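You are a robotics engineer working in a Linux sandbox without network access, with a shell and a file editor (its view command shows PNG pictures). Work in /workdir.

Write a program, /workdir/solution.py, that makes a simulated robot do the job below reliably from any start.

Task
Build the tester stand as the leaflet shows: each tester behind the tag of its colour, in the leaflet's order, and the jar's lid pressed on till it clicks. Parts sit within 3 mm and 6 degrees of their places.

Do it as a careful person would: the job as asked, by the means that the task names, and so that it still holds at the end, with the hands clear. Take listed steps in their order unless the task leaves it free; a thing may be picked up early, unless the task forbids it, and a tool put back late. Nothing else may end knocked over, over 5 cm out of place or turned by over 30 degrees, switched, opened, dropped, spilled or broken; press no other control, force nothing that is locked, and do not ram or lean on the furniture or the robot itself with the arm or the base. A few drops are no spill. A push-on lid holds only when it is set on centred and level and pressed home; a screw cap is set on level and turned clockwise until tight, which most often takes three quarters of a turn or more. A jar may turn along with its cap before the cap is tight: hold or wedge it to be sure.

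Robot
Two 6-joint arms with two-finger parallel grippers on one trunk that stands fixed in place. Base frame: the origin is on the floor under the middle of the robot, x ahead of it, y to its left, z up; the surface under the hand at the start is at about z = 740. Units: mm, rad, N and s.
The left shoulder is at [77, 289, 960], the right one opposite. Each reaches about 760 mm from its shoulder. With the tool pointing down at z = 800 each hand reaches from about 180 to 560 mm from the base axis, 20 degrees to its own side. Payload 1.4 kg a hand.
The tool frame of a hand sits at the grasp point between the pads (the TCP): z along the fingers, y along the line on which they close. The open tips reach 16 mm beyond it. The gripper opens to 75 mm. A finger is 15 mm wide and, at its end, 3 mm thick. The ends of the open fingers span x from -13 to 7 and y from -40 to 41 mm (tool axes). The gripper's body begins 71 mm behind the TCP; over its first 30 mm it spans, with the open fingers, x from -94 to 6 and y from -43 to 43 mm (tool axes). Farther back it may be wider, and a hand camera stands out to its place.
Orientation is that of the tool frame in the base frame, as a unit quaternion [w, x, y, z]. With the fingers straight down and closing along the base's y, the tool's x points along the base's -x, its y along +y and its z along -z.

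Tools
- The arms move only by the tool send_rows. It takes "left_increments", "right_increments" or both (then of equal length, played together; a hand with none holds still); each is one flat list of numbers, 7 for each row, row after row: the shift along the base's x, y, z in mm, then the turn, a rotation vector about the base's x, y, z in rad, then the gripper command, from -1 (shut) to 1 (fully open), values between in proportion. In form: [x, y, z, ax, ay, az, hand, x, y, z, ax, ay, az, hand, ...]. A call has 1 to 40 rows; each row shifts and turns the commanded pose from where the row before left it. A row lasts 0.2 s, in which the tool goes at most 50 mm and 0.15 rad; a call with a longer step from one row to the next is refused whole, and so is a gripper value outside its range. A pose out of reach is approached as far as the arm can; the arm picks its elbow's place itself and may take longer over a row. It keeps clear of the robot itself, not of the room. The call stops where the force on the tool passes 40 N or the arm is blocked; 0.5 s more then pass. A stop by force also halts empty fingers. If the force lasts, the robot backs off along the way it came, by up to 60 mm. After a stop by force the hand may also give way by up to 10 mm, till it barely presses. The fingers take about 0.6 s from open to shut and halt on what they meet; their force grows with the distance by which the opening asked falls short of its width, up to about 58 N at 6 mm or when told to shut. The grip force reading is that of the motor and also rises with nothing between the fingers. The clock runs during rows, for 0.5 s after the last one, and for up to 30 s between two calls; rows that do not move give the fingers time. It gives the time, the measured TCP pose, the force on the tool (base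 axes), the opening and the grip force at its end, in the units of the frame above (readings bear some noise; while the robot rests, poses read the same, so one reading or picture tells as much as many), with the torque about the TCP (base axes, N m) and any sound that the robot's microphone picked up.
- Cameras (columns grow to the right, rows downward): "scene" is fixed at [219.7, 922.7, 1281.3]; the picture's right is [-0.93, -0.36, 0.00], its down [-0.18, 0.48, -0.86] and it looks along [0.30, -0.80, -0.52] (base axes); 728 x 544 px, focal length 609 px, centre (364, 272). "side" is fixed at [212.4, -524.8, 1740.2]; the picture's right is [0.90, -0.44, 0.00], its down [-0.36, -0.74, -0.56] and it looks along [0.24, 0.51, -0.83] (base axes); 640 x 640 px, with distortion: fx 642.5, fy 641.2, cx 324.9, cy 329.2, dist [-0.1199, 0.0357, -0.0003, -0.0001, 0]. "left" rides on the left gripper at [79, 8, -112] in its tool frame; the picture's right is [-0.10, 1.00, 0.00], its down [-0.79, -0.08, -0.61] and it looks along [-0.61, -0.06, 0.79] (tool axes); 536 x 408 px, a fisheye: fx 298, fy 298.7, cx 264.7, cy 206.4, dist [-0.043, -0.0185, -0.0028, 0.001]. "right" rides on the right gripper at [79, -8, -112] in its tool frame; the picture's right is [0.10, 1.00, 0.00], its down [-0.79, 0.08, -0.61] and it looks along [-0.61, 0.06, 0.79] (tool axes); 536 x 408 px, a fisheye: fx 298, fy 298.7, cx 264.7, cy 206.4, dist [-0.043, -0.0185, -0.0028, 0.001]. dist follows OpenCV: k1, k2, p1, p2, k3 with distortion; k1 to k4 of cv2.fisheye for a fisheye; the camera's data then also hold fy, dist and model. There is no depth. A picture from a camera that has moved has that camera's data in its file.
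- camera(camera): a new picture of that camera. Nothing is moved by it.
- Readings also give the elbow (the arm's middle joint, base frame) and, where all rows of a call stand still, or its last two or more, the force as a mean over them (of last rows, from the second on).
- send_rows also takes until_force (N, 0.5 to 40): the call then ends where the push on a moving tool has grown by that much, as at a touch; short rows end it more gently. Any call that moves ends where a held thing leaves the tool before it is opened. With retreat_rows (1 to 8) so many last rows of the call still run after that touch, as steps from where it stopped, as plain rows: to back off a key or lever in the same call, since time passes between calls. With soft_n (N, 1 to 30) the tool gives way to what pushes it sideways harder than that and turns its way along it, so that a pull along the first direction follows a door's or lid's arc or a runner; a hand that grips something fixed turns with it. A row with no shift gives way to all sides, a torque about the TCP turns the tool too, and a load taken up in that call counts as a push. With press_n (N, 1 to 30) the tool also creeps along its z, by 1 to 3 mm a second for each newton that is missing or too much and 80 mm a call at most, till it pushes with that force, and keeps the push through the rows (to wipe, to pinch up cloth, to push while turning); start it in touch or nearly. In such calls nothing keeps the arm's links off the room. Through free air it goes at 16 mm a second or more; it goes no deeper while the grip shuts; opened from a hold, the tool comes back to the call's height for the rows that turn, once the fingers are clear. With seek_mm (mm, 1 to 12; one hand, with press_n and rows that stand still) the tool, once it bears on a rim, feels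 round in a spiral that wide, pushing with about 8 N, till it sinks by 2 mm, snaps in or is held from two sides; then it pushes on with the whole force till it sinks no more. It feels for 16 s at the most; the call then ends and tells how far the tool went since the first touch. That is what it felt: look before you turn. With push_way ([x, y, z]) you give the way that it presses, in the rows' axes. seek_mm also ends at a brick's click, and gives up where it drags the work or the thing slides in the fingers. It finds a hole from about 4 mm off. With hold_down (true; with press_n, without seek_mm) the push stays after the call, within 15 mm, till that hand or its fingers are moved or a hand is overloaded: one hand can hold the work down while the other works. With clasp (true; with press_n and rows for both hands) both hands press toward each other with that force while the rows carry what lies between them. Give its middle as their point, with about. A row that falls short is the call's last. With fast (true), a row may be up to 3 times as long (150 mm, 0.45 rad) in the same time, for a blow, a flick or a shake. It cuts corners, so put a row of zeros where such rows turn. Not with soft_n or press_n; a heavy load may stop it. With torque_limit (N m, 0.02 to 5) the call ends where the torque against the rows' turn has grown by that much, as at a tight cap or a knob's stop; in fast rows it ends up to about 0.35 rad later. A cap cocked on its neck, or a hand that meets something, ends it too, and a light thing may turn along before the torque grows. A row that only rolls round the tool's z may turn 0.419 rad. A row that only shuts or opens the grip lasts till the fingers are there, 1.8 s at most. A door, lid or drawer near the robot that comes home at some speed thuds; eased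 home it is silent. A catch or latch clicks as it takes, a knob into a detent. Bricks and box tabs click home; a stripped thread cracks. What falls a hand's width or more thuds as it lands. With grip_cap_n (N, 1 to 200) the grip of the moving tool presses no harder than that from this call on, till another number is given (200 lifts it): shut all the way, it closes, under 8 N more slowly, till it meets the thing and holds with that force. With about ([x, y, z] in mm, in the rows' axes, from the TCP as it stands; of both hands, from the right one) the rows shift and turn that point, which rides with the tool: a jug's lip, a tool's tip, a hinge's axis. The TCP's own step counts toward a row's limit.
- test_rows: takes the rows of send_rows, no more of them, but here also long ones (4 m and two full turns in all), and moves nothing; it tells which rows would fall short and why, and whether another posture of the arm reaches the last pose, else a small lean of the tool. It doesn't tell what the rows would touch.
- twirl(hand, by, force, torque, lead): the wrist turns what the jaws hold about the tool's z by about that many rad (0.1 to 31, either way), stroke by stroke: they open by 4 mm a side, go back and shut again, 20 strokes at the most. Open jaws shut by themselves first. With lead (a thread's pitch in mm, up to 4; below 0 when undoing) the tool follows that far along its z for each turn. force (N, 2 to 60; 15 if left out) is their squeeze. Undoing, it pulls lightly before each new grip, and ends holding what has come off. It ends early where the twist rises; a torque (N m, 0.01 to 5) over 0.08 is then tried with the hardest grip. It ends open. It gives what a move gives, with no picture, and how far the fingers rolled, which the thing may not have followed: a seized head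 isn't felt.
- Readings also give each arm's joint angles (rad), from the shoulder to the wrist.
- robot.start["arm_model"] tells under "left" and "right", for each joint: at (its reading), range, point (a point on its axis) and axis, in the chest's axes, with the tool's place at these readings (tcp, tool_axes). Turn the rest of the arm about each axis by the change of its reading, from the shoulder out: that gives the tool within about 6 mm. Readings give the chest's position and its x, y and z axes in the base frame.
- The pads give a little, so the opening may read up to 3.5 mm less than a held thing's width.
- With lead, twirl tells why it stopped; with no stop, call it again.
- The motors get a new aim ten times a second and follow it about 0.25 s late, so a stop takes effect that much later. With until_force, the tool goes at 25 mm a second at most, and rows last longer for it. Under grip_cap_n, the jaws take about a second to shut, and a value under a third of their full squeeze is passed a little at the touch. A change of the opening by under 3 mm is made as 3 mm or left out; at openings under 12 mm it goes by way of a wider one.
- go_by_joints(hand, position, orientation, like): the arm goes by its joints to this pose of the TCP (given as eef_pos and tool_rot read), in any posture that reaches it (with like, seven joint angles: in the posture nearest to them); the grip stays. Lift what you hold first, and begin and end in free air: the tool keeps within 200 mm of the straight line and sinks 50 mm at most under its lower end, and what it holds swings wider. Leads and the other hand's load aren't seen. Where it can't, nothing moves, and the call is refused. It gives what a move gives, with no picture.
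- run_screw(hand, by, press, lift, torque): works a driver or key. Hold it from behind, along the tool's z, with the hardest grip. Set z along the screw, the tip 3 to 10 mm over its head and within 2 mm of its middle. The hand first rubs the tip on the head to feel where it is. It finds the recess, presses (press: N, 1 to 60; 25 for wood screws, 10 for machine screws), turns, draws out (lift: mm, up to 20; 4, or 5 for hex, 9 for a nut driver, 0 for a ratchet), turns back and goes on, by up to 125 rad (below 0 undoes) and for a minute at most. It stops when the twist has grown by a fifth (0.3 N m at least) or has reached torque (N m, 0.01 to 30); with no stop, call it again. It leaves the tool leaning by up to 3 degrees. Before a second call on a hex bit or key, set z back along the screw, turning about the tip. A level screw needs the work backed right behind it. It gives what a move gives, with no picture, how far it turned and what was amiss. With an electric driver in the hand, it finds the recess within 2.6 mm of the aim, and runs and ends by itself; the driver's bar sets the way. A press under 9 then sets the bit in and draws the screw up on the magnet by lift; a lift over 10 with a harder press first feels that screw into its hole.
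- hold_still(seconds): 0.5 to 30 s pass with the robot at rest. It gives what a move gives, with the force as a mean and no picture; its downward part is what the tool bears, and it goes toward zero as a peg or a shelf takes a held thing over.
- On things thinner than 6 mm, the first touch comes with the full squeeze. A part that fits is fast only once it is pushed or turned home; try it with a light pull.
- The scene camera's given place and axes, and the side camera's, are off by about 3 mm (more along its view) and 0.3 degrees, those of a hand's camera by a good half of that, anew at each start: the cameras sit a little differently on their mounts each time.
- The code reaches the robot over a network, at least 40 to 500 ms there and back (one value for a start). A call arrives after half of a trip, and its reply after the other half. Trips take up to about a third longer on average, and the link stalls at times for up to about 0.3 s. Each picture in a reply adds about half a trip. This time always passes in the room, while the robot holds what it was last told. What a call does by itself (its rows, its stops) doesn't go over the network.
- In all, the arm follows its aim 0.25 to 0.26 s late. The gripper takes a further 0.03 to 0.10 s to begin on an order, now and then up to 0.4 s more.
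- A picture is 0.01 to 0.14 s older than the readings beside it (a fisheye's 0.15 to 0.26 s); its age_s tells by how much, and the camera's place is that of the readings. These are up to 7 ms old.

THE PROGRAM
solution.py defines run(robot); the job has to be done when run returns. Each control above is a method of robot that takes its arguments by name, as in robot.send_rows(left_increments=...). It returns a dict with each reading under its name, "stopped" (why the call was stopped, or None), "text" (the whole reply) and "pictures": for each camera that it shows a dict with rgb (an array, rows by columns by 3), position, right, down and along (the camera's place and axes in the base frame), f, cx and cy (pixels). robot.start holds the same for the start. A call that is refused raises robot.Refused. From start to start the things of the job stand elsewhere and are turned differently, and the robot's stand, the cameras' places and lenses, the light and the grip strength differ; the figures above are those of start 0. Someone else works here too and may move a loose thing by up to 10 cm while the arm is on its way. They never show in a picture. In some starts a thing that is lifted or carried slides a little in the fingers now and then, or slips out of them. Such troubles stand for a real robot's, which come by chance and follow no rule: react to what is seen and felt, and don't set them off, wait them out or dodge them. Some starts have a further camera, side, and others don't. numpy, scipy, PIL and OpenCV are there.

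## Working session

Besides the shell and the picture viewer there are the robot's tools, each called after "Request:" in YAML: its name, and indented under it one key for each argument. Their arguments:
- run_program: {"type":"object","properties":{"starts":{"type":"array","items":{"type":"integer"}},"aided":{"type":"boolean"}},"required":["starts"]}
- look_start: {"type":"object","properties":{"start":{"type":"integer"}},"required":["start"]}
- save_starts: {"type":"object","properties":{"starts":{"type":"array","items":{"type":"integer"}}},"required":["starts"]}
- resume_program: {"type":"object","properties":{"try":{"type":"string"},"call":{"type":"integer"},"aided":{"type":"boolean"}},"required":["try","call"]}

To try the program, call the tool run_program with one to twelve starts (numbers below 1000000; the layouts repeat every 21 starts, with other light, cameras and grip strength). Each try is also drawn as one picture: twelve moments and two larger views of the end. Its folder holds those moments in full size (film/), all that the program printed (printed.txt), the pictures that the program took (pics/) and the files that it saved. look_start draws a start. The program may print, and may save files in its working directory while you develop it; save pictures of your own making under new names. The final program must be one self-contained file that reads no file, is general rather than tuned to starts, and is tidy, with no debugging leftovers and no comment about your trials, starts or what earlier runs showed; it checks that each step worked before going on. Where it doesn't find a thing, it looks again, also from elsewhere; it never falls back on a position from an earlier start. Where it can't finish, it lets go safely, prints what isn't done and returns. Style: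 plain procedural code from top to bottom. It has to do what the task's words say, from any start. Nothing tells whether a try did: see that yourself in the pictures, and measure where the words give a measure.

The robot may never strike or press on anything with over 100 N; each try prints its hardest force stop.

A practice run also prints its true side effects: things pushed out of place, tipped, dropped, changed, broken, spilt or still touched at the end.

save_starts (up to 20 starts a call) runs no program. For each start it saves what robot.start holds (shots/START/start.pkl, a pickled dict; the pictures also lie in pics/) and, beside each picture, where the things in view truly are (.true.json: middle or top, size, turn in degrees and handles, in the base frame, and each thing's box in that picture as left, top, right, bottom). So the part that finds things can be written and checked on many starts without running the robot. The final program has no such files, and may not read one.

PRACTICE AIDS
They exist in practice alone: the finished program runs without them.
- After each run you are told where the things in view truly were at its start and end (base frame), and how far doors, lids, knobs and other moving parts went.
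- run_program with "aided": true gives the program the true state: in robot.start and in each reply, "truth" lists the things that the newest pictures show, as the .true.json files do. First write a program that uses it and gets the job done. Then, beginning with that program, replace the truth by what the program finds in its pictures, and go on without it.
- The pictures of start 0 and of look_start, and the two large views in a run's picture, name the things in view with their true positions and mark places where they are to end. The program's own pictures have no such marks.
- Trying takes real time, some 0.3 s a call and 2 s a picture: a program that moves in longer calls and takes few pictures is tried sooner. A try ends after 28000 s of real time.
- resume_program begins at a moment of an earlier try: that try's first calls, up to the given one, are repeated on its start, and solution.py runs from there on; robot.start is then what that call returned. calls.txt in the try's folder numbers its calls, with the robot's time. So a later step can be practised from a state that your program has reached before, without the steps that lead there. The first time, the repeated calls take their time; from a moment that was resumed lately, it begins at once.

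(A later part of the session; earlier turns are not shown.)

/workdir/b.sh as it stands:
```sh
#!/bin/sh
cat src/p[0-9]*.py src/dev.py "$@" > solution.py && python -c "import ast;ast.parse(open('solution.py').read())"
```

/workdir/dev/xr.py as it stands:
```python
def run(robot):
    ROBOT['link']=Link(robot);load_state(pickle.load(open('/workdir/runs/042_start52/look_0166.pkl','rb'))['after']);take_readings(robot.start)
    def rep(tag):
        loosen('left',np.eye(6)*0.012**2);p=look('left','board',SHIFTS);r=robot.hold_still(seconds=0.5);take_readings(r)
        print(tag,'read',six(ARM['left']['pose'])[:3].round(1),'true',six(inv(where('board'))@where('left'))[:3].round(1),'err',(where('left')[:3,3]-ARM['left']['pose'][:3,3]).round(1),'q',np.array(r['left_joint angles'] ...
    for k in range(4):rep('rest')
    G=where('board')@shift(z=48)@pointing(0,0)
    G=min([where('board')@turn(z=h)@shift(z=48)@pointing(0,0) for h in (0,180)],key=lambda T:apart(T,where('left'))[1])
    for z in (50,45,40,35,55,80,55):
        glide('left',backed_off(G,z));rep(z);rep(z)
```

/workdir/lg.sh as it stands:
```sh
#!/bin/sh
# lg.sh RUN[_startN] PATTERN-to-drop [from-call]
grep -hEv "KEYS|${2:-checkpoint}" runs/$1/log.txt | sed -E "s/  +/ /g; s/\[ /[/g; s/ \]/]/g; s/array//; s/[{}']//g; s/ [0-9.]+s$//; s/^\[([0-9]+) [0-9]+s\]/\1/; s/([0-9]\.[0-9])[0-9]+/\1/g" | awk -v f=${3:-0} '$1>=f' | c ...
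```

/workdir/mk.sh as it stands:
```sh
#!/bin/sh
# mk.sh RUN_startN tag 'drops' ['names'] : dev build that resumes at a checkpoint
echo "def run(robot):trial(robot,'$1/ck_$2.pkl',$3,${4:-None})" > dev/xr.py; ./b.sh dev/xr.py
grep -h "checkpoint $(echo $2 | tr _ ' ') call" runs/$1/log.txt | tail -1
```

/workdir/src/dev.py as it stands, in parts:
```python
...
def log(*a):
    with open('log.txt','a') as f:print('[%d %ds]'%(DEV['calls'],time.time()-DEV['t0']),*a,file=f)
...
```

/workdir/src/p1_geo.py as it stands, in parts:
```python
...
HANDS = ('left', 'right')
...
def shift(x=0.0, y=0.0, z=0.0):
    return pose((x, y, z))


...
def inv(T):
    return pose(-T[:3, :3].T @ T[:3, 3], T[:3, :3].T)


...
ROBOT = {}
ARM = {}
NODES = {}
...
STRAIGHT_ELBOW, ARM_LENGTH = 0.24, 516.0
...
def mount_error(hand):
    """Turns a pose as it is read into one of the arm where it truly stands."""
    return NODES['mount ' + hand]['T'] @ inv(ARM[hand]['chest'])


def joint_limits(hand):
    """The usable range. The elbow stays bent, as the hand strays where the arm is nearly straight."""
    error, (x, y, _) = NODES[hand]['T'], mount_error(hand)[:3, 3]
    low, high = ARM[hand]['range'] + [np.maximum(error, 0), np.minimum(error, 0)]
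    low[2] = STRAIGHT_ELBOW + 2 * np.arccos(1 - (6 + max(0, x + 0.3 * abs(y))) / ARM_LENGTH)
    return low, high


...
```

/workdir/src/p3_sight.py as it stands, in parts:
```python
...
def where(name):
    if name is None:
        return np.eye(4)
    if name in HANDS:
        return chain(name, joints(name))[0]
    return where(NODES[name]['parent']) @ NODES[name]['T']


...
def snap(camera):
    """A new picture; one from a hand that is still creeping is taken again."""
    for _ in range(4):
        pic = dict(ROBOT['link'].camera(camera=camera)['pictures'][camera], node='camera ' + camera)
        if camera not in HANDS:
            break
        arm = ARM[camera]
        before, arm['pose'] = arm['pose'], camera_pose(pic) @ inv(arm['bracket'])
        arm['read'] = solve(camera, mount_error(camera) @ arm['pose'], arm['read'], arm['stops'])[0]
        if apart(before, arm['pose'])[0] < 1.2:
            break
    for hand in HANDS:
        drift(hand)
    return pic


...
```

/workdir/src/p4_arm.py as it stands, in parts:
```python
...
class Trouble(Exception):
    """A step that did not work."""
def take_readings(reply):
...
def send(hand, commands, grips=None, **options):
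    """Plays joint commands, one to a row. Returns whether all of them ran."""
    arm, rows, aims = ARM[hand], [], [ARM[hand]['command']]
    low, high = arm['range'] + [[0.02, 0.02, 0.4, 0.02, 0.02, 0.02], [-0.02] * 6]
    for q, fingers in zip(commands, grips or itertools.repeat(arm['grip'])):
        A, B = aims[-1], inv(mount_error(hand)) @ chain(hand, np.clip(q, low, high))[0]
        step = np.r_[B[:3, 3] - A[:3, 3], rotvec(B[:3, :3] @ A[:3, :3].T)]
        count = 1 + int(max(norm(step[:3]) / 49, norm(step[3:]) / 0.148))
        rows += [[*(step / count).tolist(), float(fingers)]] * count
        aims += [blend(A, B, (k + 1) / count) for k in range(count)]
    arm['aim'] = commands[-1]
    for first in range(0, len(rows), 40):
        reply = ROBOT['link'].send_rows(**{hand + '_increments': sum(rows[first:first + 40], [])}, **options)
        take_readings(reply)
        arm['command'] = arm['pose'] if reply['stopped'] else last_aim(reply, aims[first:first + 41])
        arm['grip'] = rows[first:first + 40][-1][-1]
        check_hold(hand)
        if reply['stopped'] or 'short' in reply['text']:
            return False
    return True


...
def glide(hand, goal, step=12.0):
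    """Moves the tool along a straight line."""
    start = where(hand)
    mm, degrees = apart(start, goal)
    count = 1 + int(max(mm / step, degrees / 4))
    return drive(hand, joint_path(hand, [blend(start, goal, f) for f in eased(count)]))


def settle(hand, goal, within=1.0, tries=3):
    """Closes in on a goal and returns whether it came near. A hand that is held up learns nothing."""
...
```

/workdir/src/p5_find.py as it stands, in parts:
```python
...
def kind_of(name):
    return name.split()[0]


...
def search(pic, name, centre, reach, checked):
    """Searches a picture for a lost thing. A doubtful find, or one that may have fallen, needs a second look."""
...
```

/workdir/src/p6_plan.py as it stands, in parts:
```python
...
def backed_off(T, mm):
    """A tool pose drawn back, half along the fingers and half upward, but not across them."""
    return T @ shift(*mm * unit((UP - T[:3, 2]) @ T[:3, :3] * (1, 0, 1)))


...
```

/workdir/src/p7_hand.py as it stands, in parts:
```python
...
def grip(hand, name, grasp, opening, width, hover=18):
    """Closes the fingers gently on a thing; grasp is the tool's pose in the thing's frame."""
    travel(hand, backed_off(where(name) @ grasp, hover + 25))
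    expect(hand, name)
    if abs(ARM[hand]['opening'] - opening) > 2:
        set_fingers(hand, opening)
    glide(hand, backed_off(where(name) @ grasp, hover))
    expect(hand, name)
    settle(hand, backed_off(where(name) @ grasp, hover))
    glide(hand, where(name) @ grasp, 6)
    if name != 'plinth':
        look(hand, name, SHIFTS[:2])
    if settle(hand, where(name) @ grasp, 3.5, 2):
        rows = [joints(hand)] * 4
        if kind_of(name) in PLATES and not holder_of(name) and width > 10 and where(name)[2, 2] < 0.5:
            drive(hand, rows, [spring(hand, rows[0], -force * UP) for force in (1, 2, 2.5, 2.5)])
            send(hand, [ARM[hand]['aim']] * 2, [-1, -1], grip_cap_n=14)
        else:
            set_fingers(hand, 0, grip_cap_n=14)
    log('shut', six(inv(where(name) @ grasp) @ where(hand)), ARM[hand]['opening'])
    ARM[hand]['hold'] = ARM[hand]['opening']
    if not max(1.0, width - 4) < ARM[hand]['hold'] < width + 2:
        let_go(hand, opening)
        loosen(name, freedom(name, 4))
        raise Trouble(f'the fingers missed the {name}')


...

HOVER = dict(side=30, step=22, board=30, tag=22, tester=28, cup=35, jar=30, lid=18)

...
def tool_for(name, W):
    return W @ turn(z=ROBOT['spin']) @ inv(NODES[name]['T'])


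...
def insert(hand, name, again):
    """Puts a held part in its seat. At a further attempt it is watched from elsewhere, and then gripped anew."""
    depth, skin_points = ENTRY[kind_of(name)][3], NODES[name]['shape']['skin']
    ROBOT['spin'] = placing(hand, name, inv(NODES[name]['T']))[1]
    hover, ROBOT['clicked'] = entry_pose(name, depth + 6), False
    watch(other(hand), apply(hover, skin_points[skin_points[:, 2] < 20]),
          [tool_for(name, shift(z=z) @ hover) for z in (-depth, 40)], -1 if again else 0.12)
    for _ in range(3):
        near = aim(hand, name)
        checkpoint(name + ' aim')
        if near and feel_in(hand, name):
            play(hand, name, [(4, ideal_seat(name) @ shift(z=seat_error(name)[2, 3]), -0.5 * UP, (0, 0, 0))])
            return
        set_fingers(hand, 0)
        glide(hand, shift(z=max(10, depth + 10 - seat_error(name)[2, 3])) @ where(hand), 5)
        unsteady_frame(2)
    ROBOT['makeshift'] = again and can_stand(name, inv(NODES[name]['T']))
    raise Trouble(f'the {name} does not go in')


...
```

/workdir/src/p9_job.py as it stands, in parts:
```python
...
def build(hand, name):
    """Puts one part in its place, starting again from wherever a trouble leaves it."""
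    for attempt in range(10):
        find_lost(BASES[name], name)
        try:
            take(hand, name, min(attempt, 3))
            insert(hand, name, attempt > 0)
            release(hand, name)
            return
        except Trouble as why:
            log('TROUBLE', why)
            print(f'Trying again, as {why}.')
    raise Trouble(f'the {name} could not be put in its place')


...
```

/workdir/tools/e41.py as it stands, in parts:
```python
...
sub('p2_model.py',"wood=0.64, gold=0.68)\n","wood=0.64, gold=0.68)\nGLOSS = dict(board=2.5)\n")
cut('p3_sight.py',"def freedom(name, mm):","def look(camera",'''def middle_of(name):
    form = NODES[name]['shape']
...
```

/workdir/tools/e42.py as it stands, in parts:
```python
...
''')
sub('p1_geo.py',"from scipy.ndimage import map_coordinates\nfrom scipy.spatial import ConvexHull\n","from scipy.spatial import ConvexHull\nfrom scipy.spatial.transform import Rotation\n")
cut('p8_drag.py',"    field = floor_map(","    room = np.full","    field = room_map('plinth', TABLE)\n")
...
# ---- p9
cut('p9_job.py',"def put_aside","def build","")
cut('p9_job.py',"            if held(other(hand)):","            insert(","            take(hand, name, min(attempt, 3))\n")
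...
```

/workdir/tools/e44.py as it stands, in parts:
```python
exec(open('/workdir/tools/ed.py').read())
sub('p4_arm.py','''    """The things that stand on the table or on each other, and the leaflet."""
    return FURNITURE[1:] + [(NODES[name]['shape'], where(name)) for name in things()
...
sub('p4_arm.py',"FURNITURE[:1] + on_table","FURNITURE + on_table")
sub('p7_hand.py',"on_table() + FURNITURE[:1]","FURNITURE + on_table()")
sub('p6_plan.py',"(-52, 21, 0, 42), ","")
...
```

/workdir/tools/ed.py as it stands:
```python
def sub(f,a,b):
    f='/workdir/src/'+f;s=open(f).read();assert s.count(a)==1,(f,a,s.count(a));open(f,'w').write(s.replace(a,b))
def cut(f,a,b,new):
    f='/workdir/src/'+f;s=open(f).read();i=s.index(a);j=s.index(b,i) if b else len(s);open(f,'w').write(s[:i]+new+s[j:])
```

Request:
resume_program:
  try: "042_start52"
  call: 166

```text
start 52: the program ran to its end; ended at 374 s after 51 calls; force stops 0; side effects: none; picture: runs/043_start52/film.png
truly, at the start (base frame, mm): pink stone plinth middle [485.0, 118.0, 750.0], turned -2.0 degrees; stepped side middle [621.0, 481.0, 825.0], turned 2.0 degrees; stepped side middle [664.0, 483.0, 825.0], turned 2.0 degrees; wooden step middle [441.0, 419.0, 754.0], turned -88.0 degrees; wooden step middle [516.0, 422.0, 754.0], turned -88.0 degrees; name board middle [578.0, 425.0, 778.0], turned -88.0 degrees; red scent tag middle [469.0, -136.0, 763.0], turned -91.0 degrees; red tester middle [582.0, -208.0, 784.0], turned -91.0 degrees; orange scent tag middle [467.0, -276.0, 763.0], turned -91.0 degrees; orange tester middle [643.0, -139.0, 784.0], turned -91.0 degrees; yellow scent tag middle [429.0, -135.0, 763.0], turned -91.0 degrees; yellow tester middle [642.0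, -209.0, 784.0], turned -91.0 degrees; green scent tag middle [468.0, -206.0, 763.0], turned -91.0 degrees; green tester middle [581.0, -278.0, 784.0], turned -91.0 degrees; blue scent tag middle [427.0, -275.0, 763.0], turned -91.0 degrees; blue tester middle [641.0, -279.0, 784.0], turned -91.0 degrees
truly, at the end (base frame, mm): pink stone plinth middle [388.0, 94.0, 750.0], turned -38.0 degrees; stepped side middle [481.0, 57.0, 825.0], turned -38.0 degrees; stepped side middle [331.0, 175.0, 825.0], turned -38.0 degrees; wooden step middle [385.0, 89.0, 798.0], turned -38.0 degrees; wooden step middle [415.0, 128.0, 832.0], turned -38.0 degrees; name board middle [577.0, 424.0, 778.0], turned -88.0 degrees; red scent tag middle [469.0, -136.0, 763.0], turned -91.0 degrees; red tester middle [582.0, -208.0, 784.0], turned -91.0 degrees; orange scent tag middle [467.0, -276.0, 763.0], turned -91.0 degrees; orange tester middle [643.0, -139.0, 784.0], turned -91.0 degrees; yellow scent tag middle [429.0, -135.0, 763.0], turned -91.0 degrees; yellow tester middle [642.0, -209.0, 784.0], turned -91.0 degrees; green scent tag middle [468.0, -206.0, 763.0], turned -91.0 degrees; green tester middle [581.0, -278.0, 784.0], turned -91.0 degrees; blue scent tag middle [427.0, -275.0, 763.0], turned -91.0 degrees; blue tester middle [641.0, -279.0, 784.0], turned -91.0 degrees
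rest read [570.6 421.5 830.5] true [ 1.7 -2.3 94.2] err [ 7.   6.7 11.6] q [1.24 0.47 1.45] [1.24 0.48 1.44] 0.89
rest read [570.5 421.6 830.6] true [  2.  -14.4  83.7] err [-4.8  5.7  1. ] q [1.24 0.47 1.45] [1.23 0.49 1.44] 0.92
rest read [570.5 421.7 830.7] true [  1.7 -14.6  83.9] err [-5.   5.9  1. ] q [1.24 0.47 1.45] [1.24 0.48 1.44] 0.91
rest read [570.5 421.8 830.8] true [  1.8 -14.7  83.5] err [-5.   5.7  0.5] q [1.24 0.47 1.44] [1.24 0.47 1.44] 0.9
50 read [587.5 424.  852.5] true [ -4.6   0.8 105. ] err [-5.1  5.7  0.3] q [1.2  0.46 1.4 ] [1.2  0.47 1.4 ] 0.91
50 read [587.4 424.  852.5] true [ -4.6   0.6 105.2] err [-5.6  5.9  0.4] q [1.2  0.46 1.4 ] [1.2  0.47 1.39] 0.88
45 read [579.9 423.8 830.3] true [-4.  -0.5 90.4] err [0.5 6.3 7.9] q [1.28 0.39 1.45] [1.28 0.4  1.45] 0.89
45 read [579.9 423.8 830.3] true [-2.2 -9.3 82.1] err [-8.5  4.8 -0.5] q [1.28 0.39 1.45] [1.28 0.39 1.45] 0.92
40 read [581.  423.9 827.2] true [-1.3 -8.9 79.2] err [-9.3  4.1 -0.3] q [1.3  0.37 1.46] [1.3  0.37 1.46] 0.92
40 read [580.9 423.9 827.1] true [-1.5 -9.5 79.4] err [-9.9  4.4 -0.1] q [1.3  0.37 1.46] [1.3  0.38 1.45] 0.91
35 read [562.6 421.2 791.3] true [  0.7 -22.8  44.1] err [-5.   5.8  0.4] q [1.4  0.3  1.53] [1.43 0.26 1.55] 0.88
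35 read [562.6 421.2 791.3] true [  2.  -23.7  44.1] err [-7.1  4.5 -0.3] q [1.4  0.3  1.53] [1.43 0.26 1.55] 0.92
55 read [566.4 420.8 817.8] true [ -0.7 -19.8  71.5] err [-9.5  5.8  0.2] q [1.34 0.33 1.53] [1.33 0.34 1.53] 0.91
55 read [566.4 420.8 817.8] true [ -0.6 -21.   70.4] err [-10.7   5.6  -0.8] q [1.34 0.33 1.53] [1.35 0.31 1.54] 0.91
80 read [569.2 421.7 852.1] true [ -2.2 -13.1 105. ] err [-9.8  5.  -0.5] q [1.21 0.45 1.48] [1.21 0.46 1.48] 0.69
80 read [569.2 421.7 852.1] true [ -3.  -12.4 107.1] err [-9.3  5.9  1.8] q [1.21 0.45 1.48] [1.21 0.46 1.48] 0.73
55 read [558.3 420.2 818.1] true [  0.9 -24.8  72.1] err [-7.9  4.6 -0.4] q [1.25 0.5  1.47] [1.25 0.5  1.46] 0.71
55 read [558.3 420.3 818. ] true [ -0.3 -24.6  71.8] err [-7.6  5.6 -0.3] q [1.25 0.5  1.47] [1.25 0.5  1.46] 0.73
```

```bash
cd /workdir && python - <<'E'
import glob,re
for f in sorted(glob.glob('runs/0[34][0-9]_start*/log.txt')):
    L=open(f).read().split('\n')
    for i,l in enumerate(L):
        if 'inhand' in l and 'tester' in L[i-1]:
            v=[float(x) for x in re.findall(r'-?\d+\.?\d*',l.split('inhand')[1])]
            if len(v)==6 and (v[3]**2+v[4]**2)**.5>6:
                m=re.search(r"look (\w+).*'(tester \w+)': ([\d.]+)",L[i-1]);print(f[5:16],l.split()[0],m.groups() if m else L[i-1],[round(x) for x in v])
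E
grep -n "def tester_solids" -A22 src/p2_model.py
```

```text
036_start36 [497 ('right', 'tester green', '0.86') [-3, 11, -2, 7, 2, 0]
036_start6/ [515 ('right', 'tester green', '0.93') [-1, 12, -2, 7, 1, 0]
036_start6/ [517 ('right', 'tester green', '0.96') [1, -12, 2, -8, -1, 0]
042_start52 [550 ('left', 'tester green', '0.71') [-2, 26, 8, 25, 2, 0]
042_start52 [553 ('right', 'tester green', '0.77') [2, -24, 4, -20, -1, 0]
042_start59 [536 ('left', 'tester green', '0.7') [1, 5, 0, 10, -1, 0]
119:def tester_solids(colour):
120-    glass = [cylinder(0, 0, zs, 12, 'glass', [], False) for zs in ((0, 0.3), (42, 47))]
121-    return glass + [cylinder(0, 0, (8.5, 18), 10.1, colour + ' scent', [8.5]),
122-                    cylinder(0, 0, (18, 42), 12.4, colour, [18]), cylinder(0, 0, (50, 72), 8.6, 'gold')]
123-
124-
125-def tray_solids(x, front, back, rails):
126-    rim = [((-x, 3 - x), (front, back)), ((x - 3, x), (front, back)),
127-           (span(x - 3), (front, front + 3)), (span(x - 3), (back - 3, back))]
128-    return ([box(span(x - 3), (front + 3, back - 3), (0, 6), 'tray', False)]
129-            + [box(xs, ys, (0, 9), 'tray') for xs, ys in rim]
130-            + [box(xs, ys, (6, top), 'rail') for xs, ys, top in rails])
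131-
132-
133-FINGER = np.array([(-50, 4.4, 23.3, -67.5), (-12, 0.3, 7.5, -27), (15, 0, 2.6, -5.8)])
134-
135-
136-def finger_solids(side):
137-    """FINGER lists levels: the tool's z, inner face, outer face and back edge."""
138-    rings = [[(x, side * y, z) for x in (6.5, back) for y in (inner, outer)]
139-             for z, inner, outer, back in FINGER]
140-    return [hull(rings[0] + rings[1], 'finger'), hull(rings[1] + rings[2], 'finger'),
141-            box((-94, 7), (side * 3.3, side * 24), (-70, -50), 'finger', False)]
```

```bash
cd /workdir && cat tools/t58.py | head -30; ls runs | tail -22 | tr '\n' ' '; python - <<'E'
import glob,re,numpy as np,collections
S=collections.defaultdict(list)
for f in sorted(glob.glob('runs/042_start*/log.txt')):
    L=open(f).read().split('\n')
    for i,l in enumerate(L):
        if 'inhand' in l and 'tester' in L[i-1]:
            m=re.search(r"look (\w+).*'(tester \w+)': ([\d.]+)",L[i-1])
            if m:S[m[1],m[2]].append(float(m[3]))
for k,v in sorted(S.items()):print(k,len(v),np.percentile(v,[0,10,50]).round(2))
E
```

```text
exec(open('/workdir/tools/vl.py').read().split("if __name__")[0])
import re,copy
def snap(camera):
    ARM.update(copy.deepcopy(CUR['after']['arm']))
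    for h in HANDS:ARM[h]['looked']=CUR['before']['arm'][h]['looked'];drift(h)
    return dict(CUR['pic'])
def fit_shifted(pic,name,shifts):
    mem=remember();T0=NODES[name]['T'];o=[]
    for mm in (0,2,6):
        restore(mem);loosen(name,freedom(name,mm));sh=fit(pic,family(name),0);o.append('%.2f %d/%d'%(sh,*apart(T0,NODES[name]['T'])))
    print(' | '.join(o));return 1
for a in sys.argv[1:]:
    run,call=a.split(':');run=run.replace('_','_start');CUR=getlook(run,call,'before');print(a,CUR['wanted'][0],end=': ');_look(CUR['pic']['node'][7:],CUR['wanted'][0])
037_start49 037_start50 037_start51 038_start44 038_start50 038_start51 039_start50 040_start50 041_start44 042_start52 042_start53 042_start54 042_start55 042_start56 042_start57 042_start58 042_start59 042_start60 042_start61 042_start62 042_start63 043_start52 ('left', 'tester blue') 13 [0.61 0.68 0.79]
('left', 'tester green') 14 [0.39 0.64 0.7 ]
('left', 'tester orange') 12 [0.67 0.72 0.9 ]
('left', 'tester purple') 16 [0.6  0.69 0.79]
('left', 'tester red') 12 [0.65 0.69 0.78]
('left', 'tester yellow') 12 [0.78 0.83 0.9 ]
('right', 'tester blue') 26 [0.74 0.83 0.89]
('right', 'tester green') 29 [0.67 0.71 0.78]
('right', 'tester orange') 24 [0.73 0.74 0.82]
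('right', 'tester purple') 32 [0.76 0.8  0.86]
('right', 'tester red') 24 [0.7  0.75 0.84]
('right', 'tester yellow') 24 [0.69 0.73 0.81]
```

```bash
cd /workdir && python - <<'E'
exec(open('/workdir/tools/ed.py').read())
sub('p1_geo.py','''def joint_limits(hand):
    """The usable range. The elbow stays bent, as the hand strays where the arm is nearly straight."""
    error, (x, y, _) = NODES[hand]['T'], mount_error(hand)[:3, 3]
    low, high = ARM[hand]['range'] + [np.maximum(error, 0), np.minimum(error, 0)]
    low[2] = STRAIGHT_ELBOW + 2 * np.arccos(1 - (6 + max(0, x + 0.3 * abs(y))) / ARM_LENGTH)
    return low, high
''','''def least_elbow(hand, reserve):
    """The elbow's reading with some reach (mm) in reserve: the hand strays where the arm is nearly straight."""
    x, y, _ = mount_error(hand)[:3, 3]
    return STRAIGHT_ELBOW + 2 * np.arccos(1 - (reserve + max(0, x + 0.3 * abs(y))) / ARM_LENGTH)


def joint_limits(hand):
    """The usable range of the true joint angles."""
    error = NODES[hand]['T']
    low, high = ARM[hand]['range'] + [np.maximum(error, 0), np.minimum(error, 0)]
    low[2] = least_elbow(hand, 7.5) + max(error[2], 0)
    return low, high
''')
sub('p4_arm.py','''    low, high = arm['range'] + [[0.02, 0.02, 0.4, 0.02, 0.02, 0.02], [-0.02] * 6]
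''','''    low, high = arm['range'] + [[0.02], [-0.02]]
    low[2] = least_elbow(hand, 5)
''')
sub('p3_sight.py','''    """A new picture; one from a hand that is still creeping is taken again."""
''','''    """A new picture; one from a hand that is still creeping is taken again. A stretched arm creeps for longer."""
    if camera in HANDS and ARM[camera]['read'][2] < 0.7:
        take_readings(ROBOT['link'].hold_still(seconds=2))
''')
sub('p7_hand.py','''    settle(hand, backed_off(where(name) @ grasp, hover))
    glide(hand, where(name) @ grasp, 6)
''','''    settle(hand, backed_off(where(name) @ grasp, hover))
    log('over', name, (inv(where(name) @ grasp) @ where(hand))[1, 3].round(1))
    if abs((inv(where(name) @ grasp) @ where(hand))[1, 3]) > 7:
        glide(hand, backed_off(where(hand), 35), 8)
        raise Trouble(f'the fingers do not come over the {name}')
    glide(hand, where(name) @ grasp, 6)
''')
sub('p7_hand.py',"step=22, board=30,","step=22, board=38,")
sub('p7_hand.py','''          [tool_for(name, shift(z=z) @ hover) for z in (-depth, 40)], -1 if again else 0.12)
''','''          [tool_for(name, shift(z=z) @ hover) for z in (-depth, 40)], -1 if again else 0.12,
          -0.4 * (kind_of(name) == 'tester'))
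''')
E
grep -n "grip(" src/*.py | grep -v watch_grip; ./mk.sh 042_start52 step_2 '{}' "['board']"; grep -n "range" src/p4_arm.py | head -5; python - <<'E'
import pickle;st=pickle.load(open('/workdir/runs/042_start52/ck_found.pkl','rb'));print(st['arm']['left']['range'])
E
```

```text
src/p7_hand.py:47:def grip(hand, name, grasp, opening, width, hover=18):
src/p7_hand.py:103:    grip(hand, name, grasp @ aside, width + PICK_ROOM, width, HOVER[kind])
src/p7_hand.py:138:    grip(taker, name, grasp, width + PICK_ROOM, width)
src/p7_hand.py:146:def regrip(hand, name):
src/p7_hand.py:173:        regrip(hand, name)
src/p8_drag.py:137:    grip(hand, 'plinth', grasp, 21, 16)
[161 563s] == checkpoint step 2 call 161
13:    return np.array(balls + [(x, 14, -62, 11) for x in range(-84, 0, 16)])
19:CAMERA_BALLS = np.array([(x, 8, -135 + x / 7, 7) for x in range(0, 75, 12)] + [(87, 8, -119, 17)])
132:            at=np.array(model['at'])[JOINTS], range=np.array(model['range'])[JOINTS].T,
134:        ARM[hand]['stops'] = ARM[hand]['range'] + [[-0.2], [0.2]]
172:    low, high = arm['range'] + [[0.02], [-0.02]]
[[-2.58309 -1.53589  0.03491 -1.53589  0.03491 -2.05949]
 [ 3.01942  2.05949  3.05433  1.53589  3.10669  2.05949]]
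```

Request:
resume_program:
  try: "042_start52"
  call: 161

```text
start 52: the program ran to its end; ended at 375 s after 34 calls; force stops 0; side effects: none; picture: runs/044_start52/film.png
truly, at the start (base frame, mm): pink stone plinth middle [485.0, 118.0, 750.0], turned -2.0 degrees; stepped side middle [621.0, 481.0, 825.0], turned 2.0 degrees; stepped side middle [664.0, 483.0, 825.0], turned 2.0 degrees; wooden step middle [441.0, 419.0, 754.0], turned -88.0 degrees; wooden step middle [516.0, 422.0, 754.0], turned -88.0 degrees; name board middle [578.0, 425.0, 778.0], turned -88.0 degrees; red scent tag middle [469.0, -136.0, 763.0], turned -91.0 degrees; red tester middle [582.0, -208.0, 784.0], turned -91.0 degrees; orange scent tag middle [467.0, -276.0, 763.0], turned -91.0 degrees; orange tester middle [643.0, -139.0, 784.0], turned -91.0 degrees; yellow scent tag middle [429.0, -135.0, 763.0], turned -91.0 degrees; yellow tester middle [642.0, -209.0, 784.0], turned -91.0 degrees; green scent tag middle [468.0, -206.0, 763.0], turned -91.0 degrees; green tester middle [581.0, -278.0, 784.0], turned -91.0 degrees; blue scent tag middle [427.0, -275.0, 763.0], turned -91.0 degrees; blue tester middle [641.0, -279.0, 784.0], turned -91.0 degrees
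truly, at the end (base frame, mm): pink stone plinth middle [388.0, 94.0, 750.0], turned -38.0 degrees; stepped side middle [481.0, 57.0, 825.0], turned -38.0 degrees; stepped side middle [331.0, 175.0, 825.0], turned -38.0 degrees; wooden step middle [384.0, 89.0, 798.0], turned -38.0 degrees; wooden step middle [415.0, 128.0, 832.0], turned -38.0 degrees; name board middle [436.0, 155.0, 905.0], turned -38.0 degrees; red scent tag middle [469.0, -136.0, 763.0], turned -91.0 degrees; red tester middle [582.0, -208.0, 784.0], turned -91.0 degrees; orange scent tag middle [467.0, -276.0, 763.0], turned -91.0 degrees; orange tester middle [643.0, -139.0, 784.0], turned -91.0 degrees; yellow scent tag middle [429.0, -135.0, 763.0], turned -91.0 degrees; yellow tester middle [642.0, -209.0, 784.0], turned -91.0 degrees; green scent tag middle [468.0, -206.0, 763.0], turned -91.0 degrees; green tester middle [581.0, -278.0, 784.0], turned -91.0 degrees; blue scent tag middle [427.0, -275.0, 763.0], turned -91.0 degrees; blue tester middle [641.0, -279.0, 784.0], turned -91.0 degrees
built board
```

```bash
cd /workdir && ./lg.sh 044_start52 | head -40; ./mk.sh 042_start61 step_2 '{}' "['board']"
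```

```text
161 ease -17.2
161 PICK left board [0. 0. 48.] 0.0 4 0.0
164 look left left tray: 0.9, plinth: 0.8, board: 0.8
168 look left left tray: 0.9, plinth: 0.8, board: 0.8
171 over board -1.3
174 look left left tray: 0.9, plinth: 0.9, board: 0.7
177 shut [1.5 -1.7 -5.2 -3.9 0.5 0.3] 3.7
179 watch right 0.5 None 0
181 look left plinth: 0.9, right tray: 0.8, left tray: 0.9, board: 0.8
181 inhand [-0.0 0.3 0.2 0.3 0.1 -0.2]
182 look right plinth: 0.8, left tray: 0.9, board: 0.9
182 inhand [1.0 -0.0 -1.5 0.0 0.4 -0.1]
184 look left plinth: 0.9, right tray: 0.8, left tray: 0.9, board: 0.9
184 inhand [-0.0 0.0 -0.0 0.0 -0. 0.0]
185 look right plinth: 0.8, left tray: 0.9, board: 0.9
185 inhand [-0.0 0. -0.1 0.0 0.0 -0.0]
188 aimed [5.0 1.0 -2.8 0.3 -1.1 0.1]
189 pressed [-0.8 1.3 0.1 0.2 0.0 0.1] 0.3
191 relaxed [-2.7 0.7 0.9 0.1 0.3 0.0]
194 look right plinth: 0.8, left tray: 0.9, board: 0.9
195 look left plinth: 0.9, right tray: 0.8, left tray: 0.9, board: 0.8
195 DONE board [-0.0 0.2 0.0 -0.0 -0.0 -0.1] lean 0.0 None
[193 658s] == checkpoint step 2 call 193
```

Request:
resume_program:
  try: "042_start61"
  call: 193

```text
start 61: the program ran to its end; ended at 426 s after 30 calls; force stops 0; side effects: none; picture: runs/045_start61/film.png
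truly, at the start (base frame, mm): pink stone plinth middle [526.0, 166.0, 750.0], turned -176.0 degrees; stepped side middle [586.0, 496.0, 825.0], turned 3.0 degrees; stepped side middle [629.0, 497.0, 825.0], turned 3.0 degrees; wooden step middle [406.0, 433.0, 754.0], turned -87.0 degrees; wooden step middle [482.0, 436.0, 754.0], turned -87.0 degrees; name board middle [544.0, 439.0, 778.0], turned -87.0 degrees; red scent tag middle [470.0, -115.0, 763.0], turned -87.0 degrees; red tester middle [588.0, -179.0, 784.0], turned -87.0 degrees; orange scent tag middle [478.0, -255.0, 763.0], turned -87.0 degrees; orange tester middle [644.0, -106.0, 784.0], turned -87.0 degrees; yellow scent tag middle [430.0, -117.0, 763.0], turned -87.0 degrees; yellow tester middle [648.0, -176.0, 784.0], turned -87.0 degrees; green scent tag middle [474.0, -185.0, 763.0], turned -87.0 degrees; green tester middle [592.0, -249.0, 784.0], turned -87.0 degrees; blue scent tag middle [438.0, -257.0, 763.0], turned -87.0 degrees; blue tester middle [652.0, -246.0, 784.0], turned -87.0 degrees
truly, at the end (base frame, mm): pink stone plinth middle [392.0, 124.0, 750.0], turned -41.0 degrees; stepped side middle [483.0, 83.0, 825.0], turned -41.0 degrees; stepped side middle [339.0, 207.0, 825.0], turned -41.0 degrees; wooden step middle [420.0, 157.0, 832.0], turned -41.0 degrees; wooden step middle [388.0, 119.0, 798.0], turned -41.0 degrees; name board middle [443.0, 183.0, 905.0], turned -40.0 degrees; red scent tag middle [470.0, -115.0, 763.0], turned -87.0 degrees; red tester middle [588.0, -179.0, 784.0], turned -87.0 degrees; orange scent tag middle [478.0, -255.0, 763.0], turned -87.0 degrees; orange tester middle [644.0, -106.0, 784.0], turned -87.0 degrees; yellow scent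 tag middle [430.0, -117.0, 763.0], turned -87.0 degrees; yellow tester middle [648.0, -176.0, 784.0], turned -87.0 degrees; green scent tag middle [474.0, -185.0, 763.0], turned -87.0 degrees; green tester middle [592.0, -249.0, 784.0], turned -87.0 degrees; blue scent tag middle [438.0, -257.0, 763.0], turned -87.0 degrees; blue tester middle [652.0, -246.0, 784.0], turned -87.0 degrees
built board
```

```bash
cd /workdir && ./lg.sh 045_start61 | grep -E "over|shut|aimed|pressed|TROUBLE"; ./mk.sh 042_start52 tag_purple '{}' "['tester '+c for c in COLOURS]"
```

```text
203 over board -0.1
206 shut [1.4 -0.2 1.4 -0. -0.1 -0.0] 3.7
216 aimed [0.4 0.3 0.3 0.2 -0.2 -0.1]
217 pressed [-0.8 -0.5 -0.3 -0.2 0.1 0.0] 0.0
[445 1399s] == checkpoint tag purple call 445
```

Request:
resume_program:
  try: "042_start52"
  call: 445

```text
start 52: the program ran to its end; ended at 1157 s after 173 calls; force stops 0; side effects: none; picture: runs/046_start52/film.png
truly, at the start (base frame, mm): pink stone plinth middle [485.0, 118.0, 750.0], turned -2.0 degrees; stepped side middle [621.0, 481.0, 825.0], turned 2.0 degrees; stepped side middle [664.0, 483.0, 825.0], turned 2.0 degrees; wooden step middle [441.0, 419.0, 754.0], turned -88.0 degrees; wooden step middle [516.0, 422.0, 754.0], turned -88.0 degrees; name board middle [578.0, 425.0, 778.0], turned -88.0 degrees; red scent tag middle [469.0, -136.0, 763.0], turned -91.0 degrees; red tester middle [582.0, -208.0, 784.0], turned -91.0 degrees; orange scent tag middle [467.0, -276.0, 763.0], turned -91.0 degrees; orange tester middle [643.0, -139.0, 784.0], turned -91.0 degrees; yellow scent tag middle [429.0, -135.0, 763.0], turned -91.0 degrees; yellow tester middle [642.0, -209.0, 784.0], turned -91.0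 degrees; green scent tag middle [468.0, -206.0, 763.0], turned -91.0 degrees; green tester middle [581.0, -278.0, 784.0], turned -91.0 degrees; blue scent tag middle [427.0, -275.0, 763.0], turned -91.0 degrees; blue tester middle [641.0, -279.0, 784.0], turned -91.0 degrees
truly, at the end (base frame, mm): pink stone plinth middle [389.0, 94.0, 750.0], turned -38.0 degrees; stepped side middle [480.0, 57.0, 825.0], turned -38.0 degrees; stepped side middle [331.0, 174.0, 825.0], turned -38.0 degrees; wooden step middle [383.0, 88.0, 798.0], turned -38.0 degrees; wooden step middle [415.0, 128.0, 832.0], turned -38.0 degrees; name board middle [436.0, 155.0, 905.0], turned -38.0 degrees; red scent tag middle [360.0, 151.0, 846.0], turned -38.0 degrees; red tester middle [373.0, 169.0, 864.0], turned -45.0 degrees; orange scent tag middle [405.0, 115.0, 846.0], turned -38.0 degrees; orange tester middle [419.0, 133.0, 864.0], turned -56.0 degrees; yellow scent tag middle [451.0, 79.0, 846.0], turned -38.0 degrees; yellow tester middle [464.0, 97.0, 864.0], turned -45.0 degrees; green scent tag middle [327.0, 112.0, 812.0], turned -38.0 degrees; green tester middle [342.0, 129.0, 830.0], turned -39.0 degrees; blue scent tag middle [373.0, 75.0, 812.0], turned -38.0 degrees; blue tester middle [388.0, 94.0, 830.0], turned -43.0 degrees
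built tester red
built tester orange
built tester yellow
built tester green
built tester blue
built tester purple
```

```bash
cd /workdir && for r in 046_start52 042_start52; do ./lg.sh $r checkpoint 445 | grep -A1 -E "watch left|look left.*tester|TROUBLE" | grep -E "watch left|look left|TROUBLE|inhand" | sed -E 's/look left.*(tester)/\1/' | tr '\n' ';' | sed 's/;\([0-9]* watch\)/\n\1/g' | cut -c1-230; echo; done
```

```text
456 watch left 0.7 [243.6 283.2 1006.6 48.2 127.7 -19.9] 2;463 tester red: 0.8;463 inhand [-0.8 4.2 0.0 2.7 0.5 -0.0];472 tester red: 0.7
485 watch left 0.5 [182.5 148.6 1046.4 4.4 134.9 -1.8] 2;491 tester orange: 0.9;491 inhand [-1.6 4.8 -0.4 2.9 0.9 -0.0];500 tester orange: 0.8
514 watch left 0.6 None 0;520 tester yellow: 0.9;520 inhand [-0.2 0.9 0.0 1.3 0.3 -0.0];529 tester yellow: 0.7
542 watch left 0.5 [183.7 220.4 1068.1 38.7 145.6 -10.3] 2;548 tester green: 0.6;548 inhand [-0.1 2.6 0.1 2.0 0.1 0.0];560 tester green: 0.7
575 watch left 0.5 [154.1 139.4 1012.4 13.0 134.4 -5.4] 2;581 tester blue: 0.8;581 inhand [-0.1 1.1 -0.1 1.0 0.1 -0.0];589 tester blue: 0.9
603 watch left 0.5 [199.8 107.6 1012.3 14.1 134.3 -5.8] 2;609 tester purple: 0.7;609 inhand [-0.3 1.1 0.4 1.6 0.6 -0.0];617 tester purple: 0.8;

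458 watch left 0.5 [243.6 283.2 1006.6 48.2 127.7 -19.9] 2;464 tester red: 0.7;464 inhand [-0.6 3.3 -0.0 2.3 0.4 -0.0];473 tester red: 0.7
488 watch left 0.3 [182.3 148.7 1046.4 4.4 134.9 -1.8] 2;494 tester orange: 0.8;494 inhand [-1.8 5.7 -0.3 4.5 1.4 -0.0];503 tester orange: 0.8
515 watch left 0.4 None 0;521 tester yellow: 0.8;521 inhand [-0.3 1.6 -0.1 0.9 0.1 0.0];530 tester yellow: 0.7
544 watch left 0.3 [183.8 220.4 1068.1 38.7 145.6 -10.3] 2;550 tester green: 0.7;550 inhand [-1.9 25.7 7.8 24.6 1.8 -0.2];550 TROUBLE the tester green has slid in the fingers
550 watch left 0.4 [279.9 293.4 972.7 79.9 114.4 -33.1] 2;553 TROUBLE the tester green has slid in the fingers
553 watch left 0.8 [183.7 220.3 1068.1 38.8 145.5 -10.4] 2;559 tester green: 0.6;559 inhand [0.0 -0.5 -0.8 -1.4 -0.1 0.0];568 tester green: 0.6
584 watch left 0.3 [154.3 139.0 1012.4 13.1 134.4 -5.4] 2;590 tester blue: 0.8;590 inhand [-0.1 1.7 0.3 2.1 0.1 -0.0];599 tester blue: 0.8
615 watch left 0.3 None 0;620 tester purple: 0.8;620 inhand [-1.4 4.1 -0.1 2.9 1. 0.0];629 tester purple: 0.7
676 watch left -0.0 [270.3 106.4 1023.3 53.1 141.6 -14.2] 2;695 TROUBLE the lid is not where it was
713 watch left 0.4 [326.2 143.1 958.0 69.2 119.8 -28.6] 2
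729 watch left 0.0 [321.3 132.9 949.9 40.5 145.1 -10.8] 3;
```

```bash
cd /workdir && python - <<'E'
exec(open('/workdir/tools/ed.py').read())
sub('p7_hand.py',''', -1 if again else 0.12,
          -0.4 * (kind_of(name) == 'tester'))
''',''', -1 if again else 0.12)
''')
sub('p9_job.py','''        except Trouble as why:
            print(f'The {hand} hand could''','''        except (Trouble, ROBOT['link'].Refused) as why:
            print(f'The {hand} hand could''')
E
./b.sh; cp -r src bak/src_i; cat tr.sh; df -h . | tail -1; du -sh runs
```

```text
#!/bin/sh
# tr.sh RUN : troubles of a batch
grep -HE "TROUBLE|!!|RELAY|CRASH${2:+|$2}" runs/$1_*/log.txt | sed -E 's/runs.[0-9]+_start//; s/.log.txt:\[([0-9]+) [0-9]+s\]/ \1/; s/TROUBLE//; s/  +/ /g; s/([0-9]\.[0-9])[0-9]+/\1/g' | cut -c1-120 | awk '{k=$1" "$3$4$5$6$7; if(k!=p)print; p=k}'
/dev/vda        252G   22G   60G  27% /
20G	runs
```

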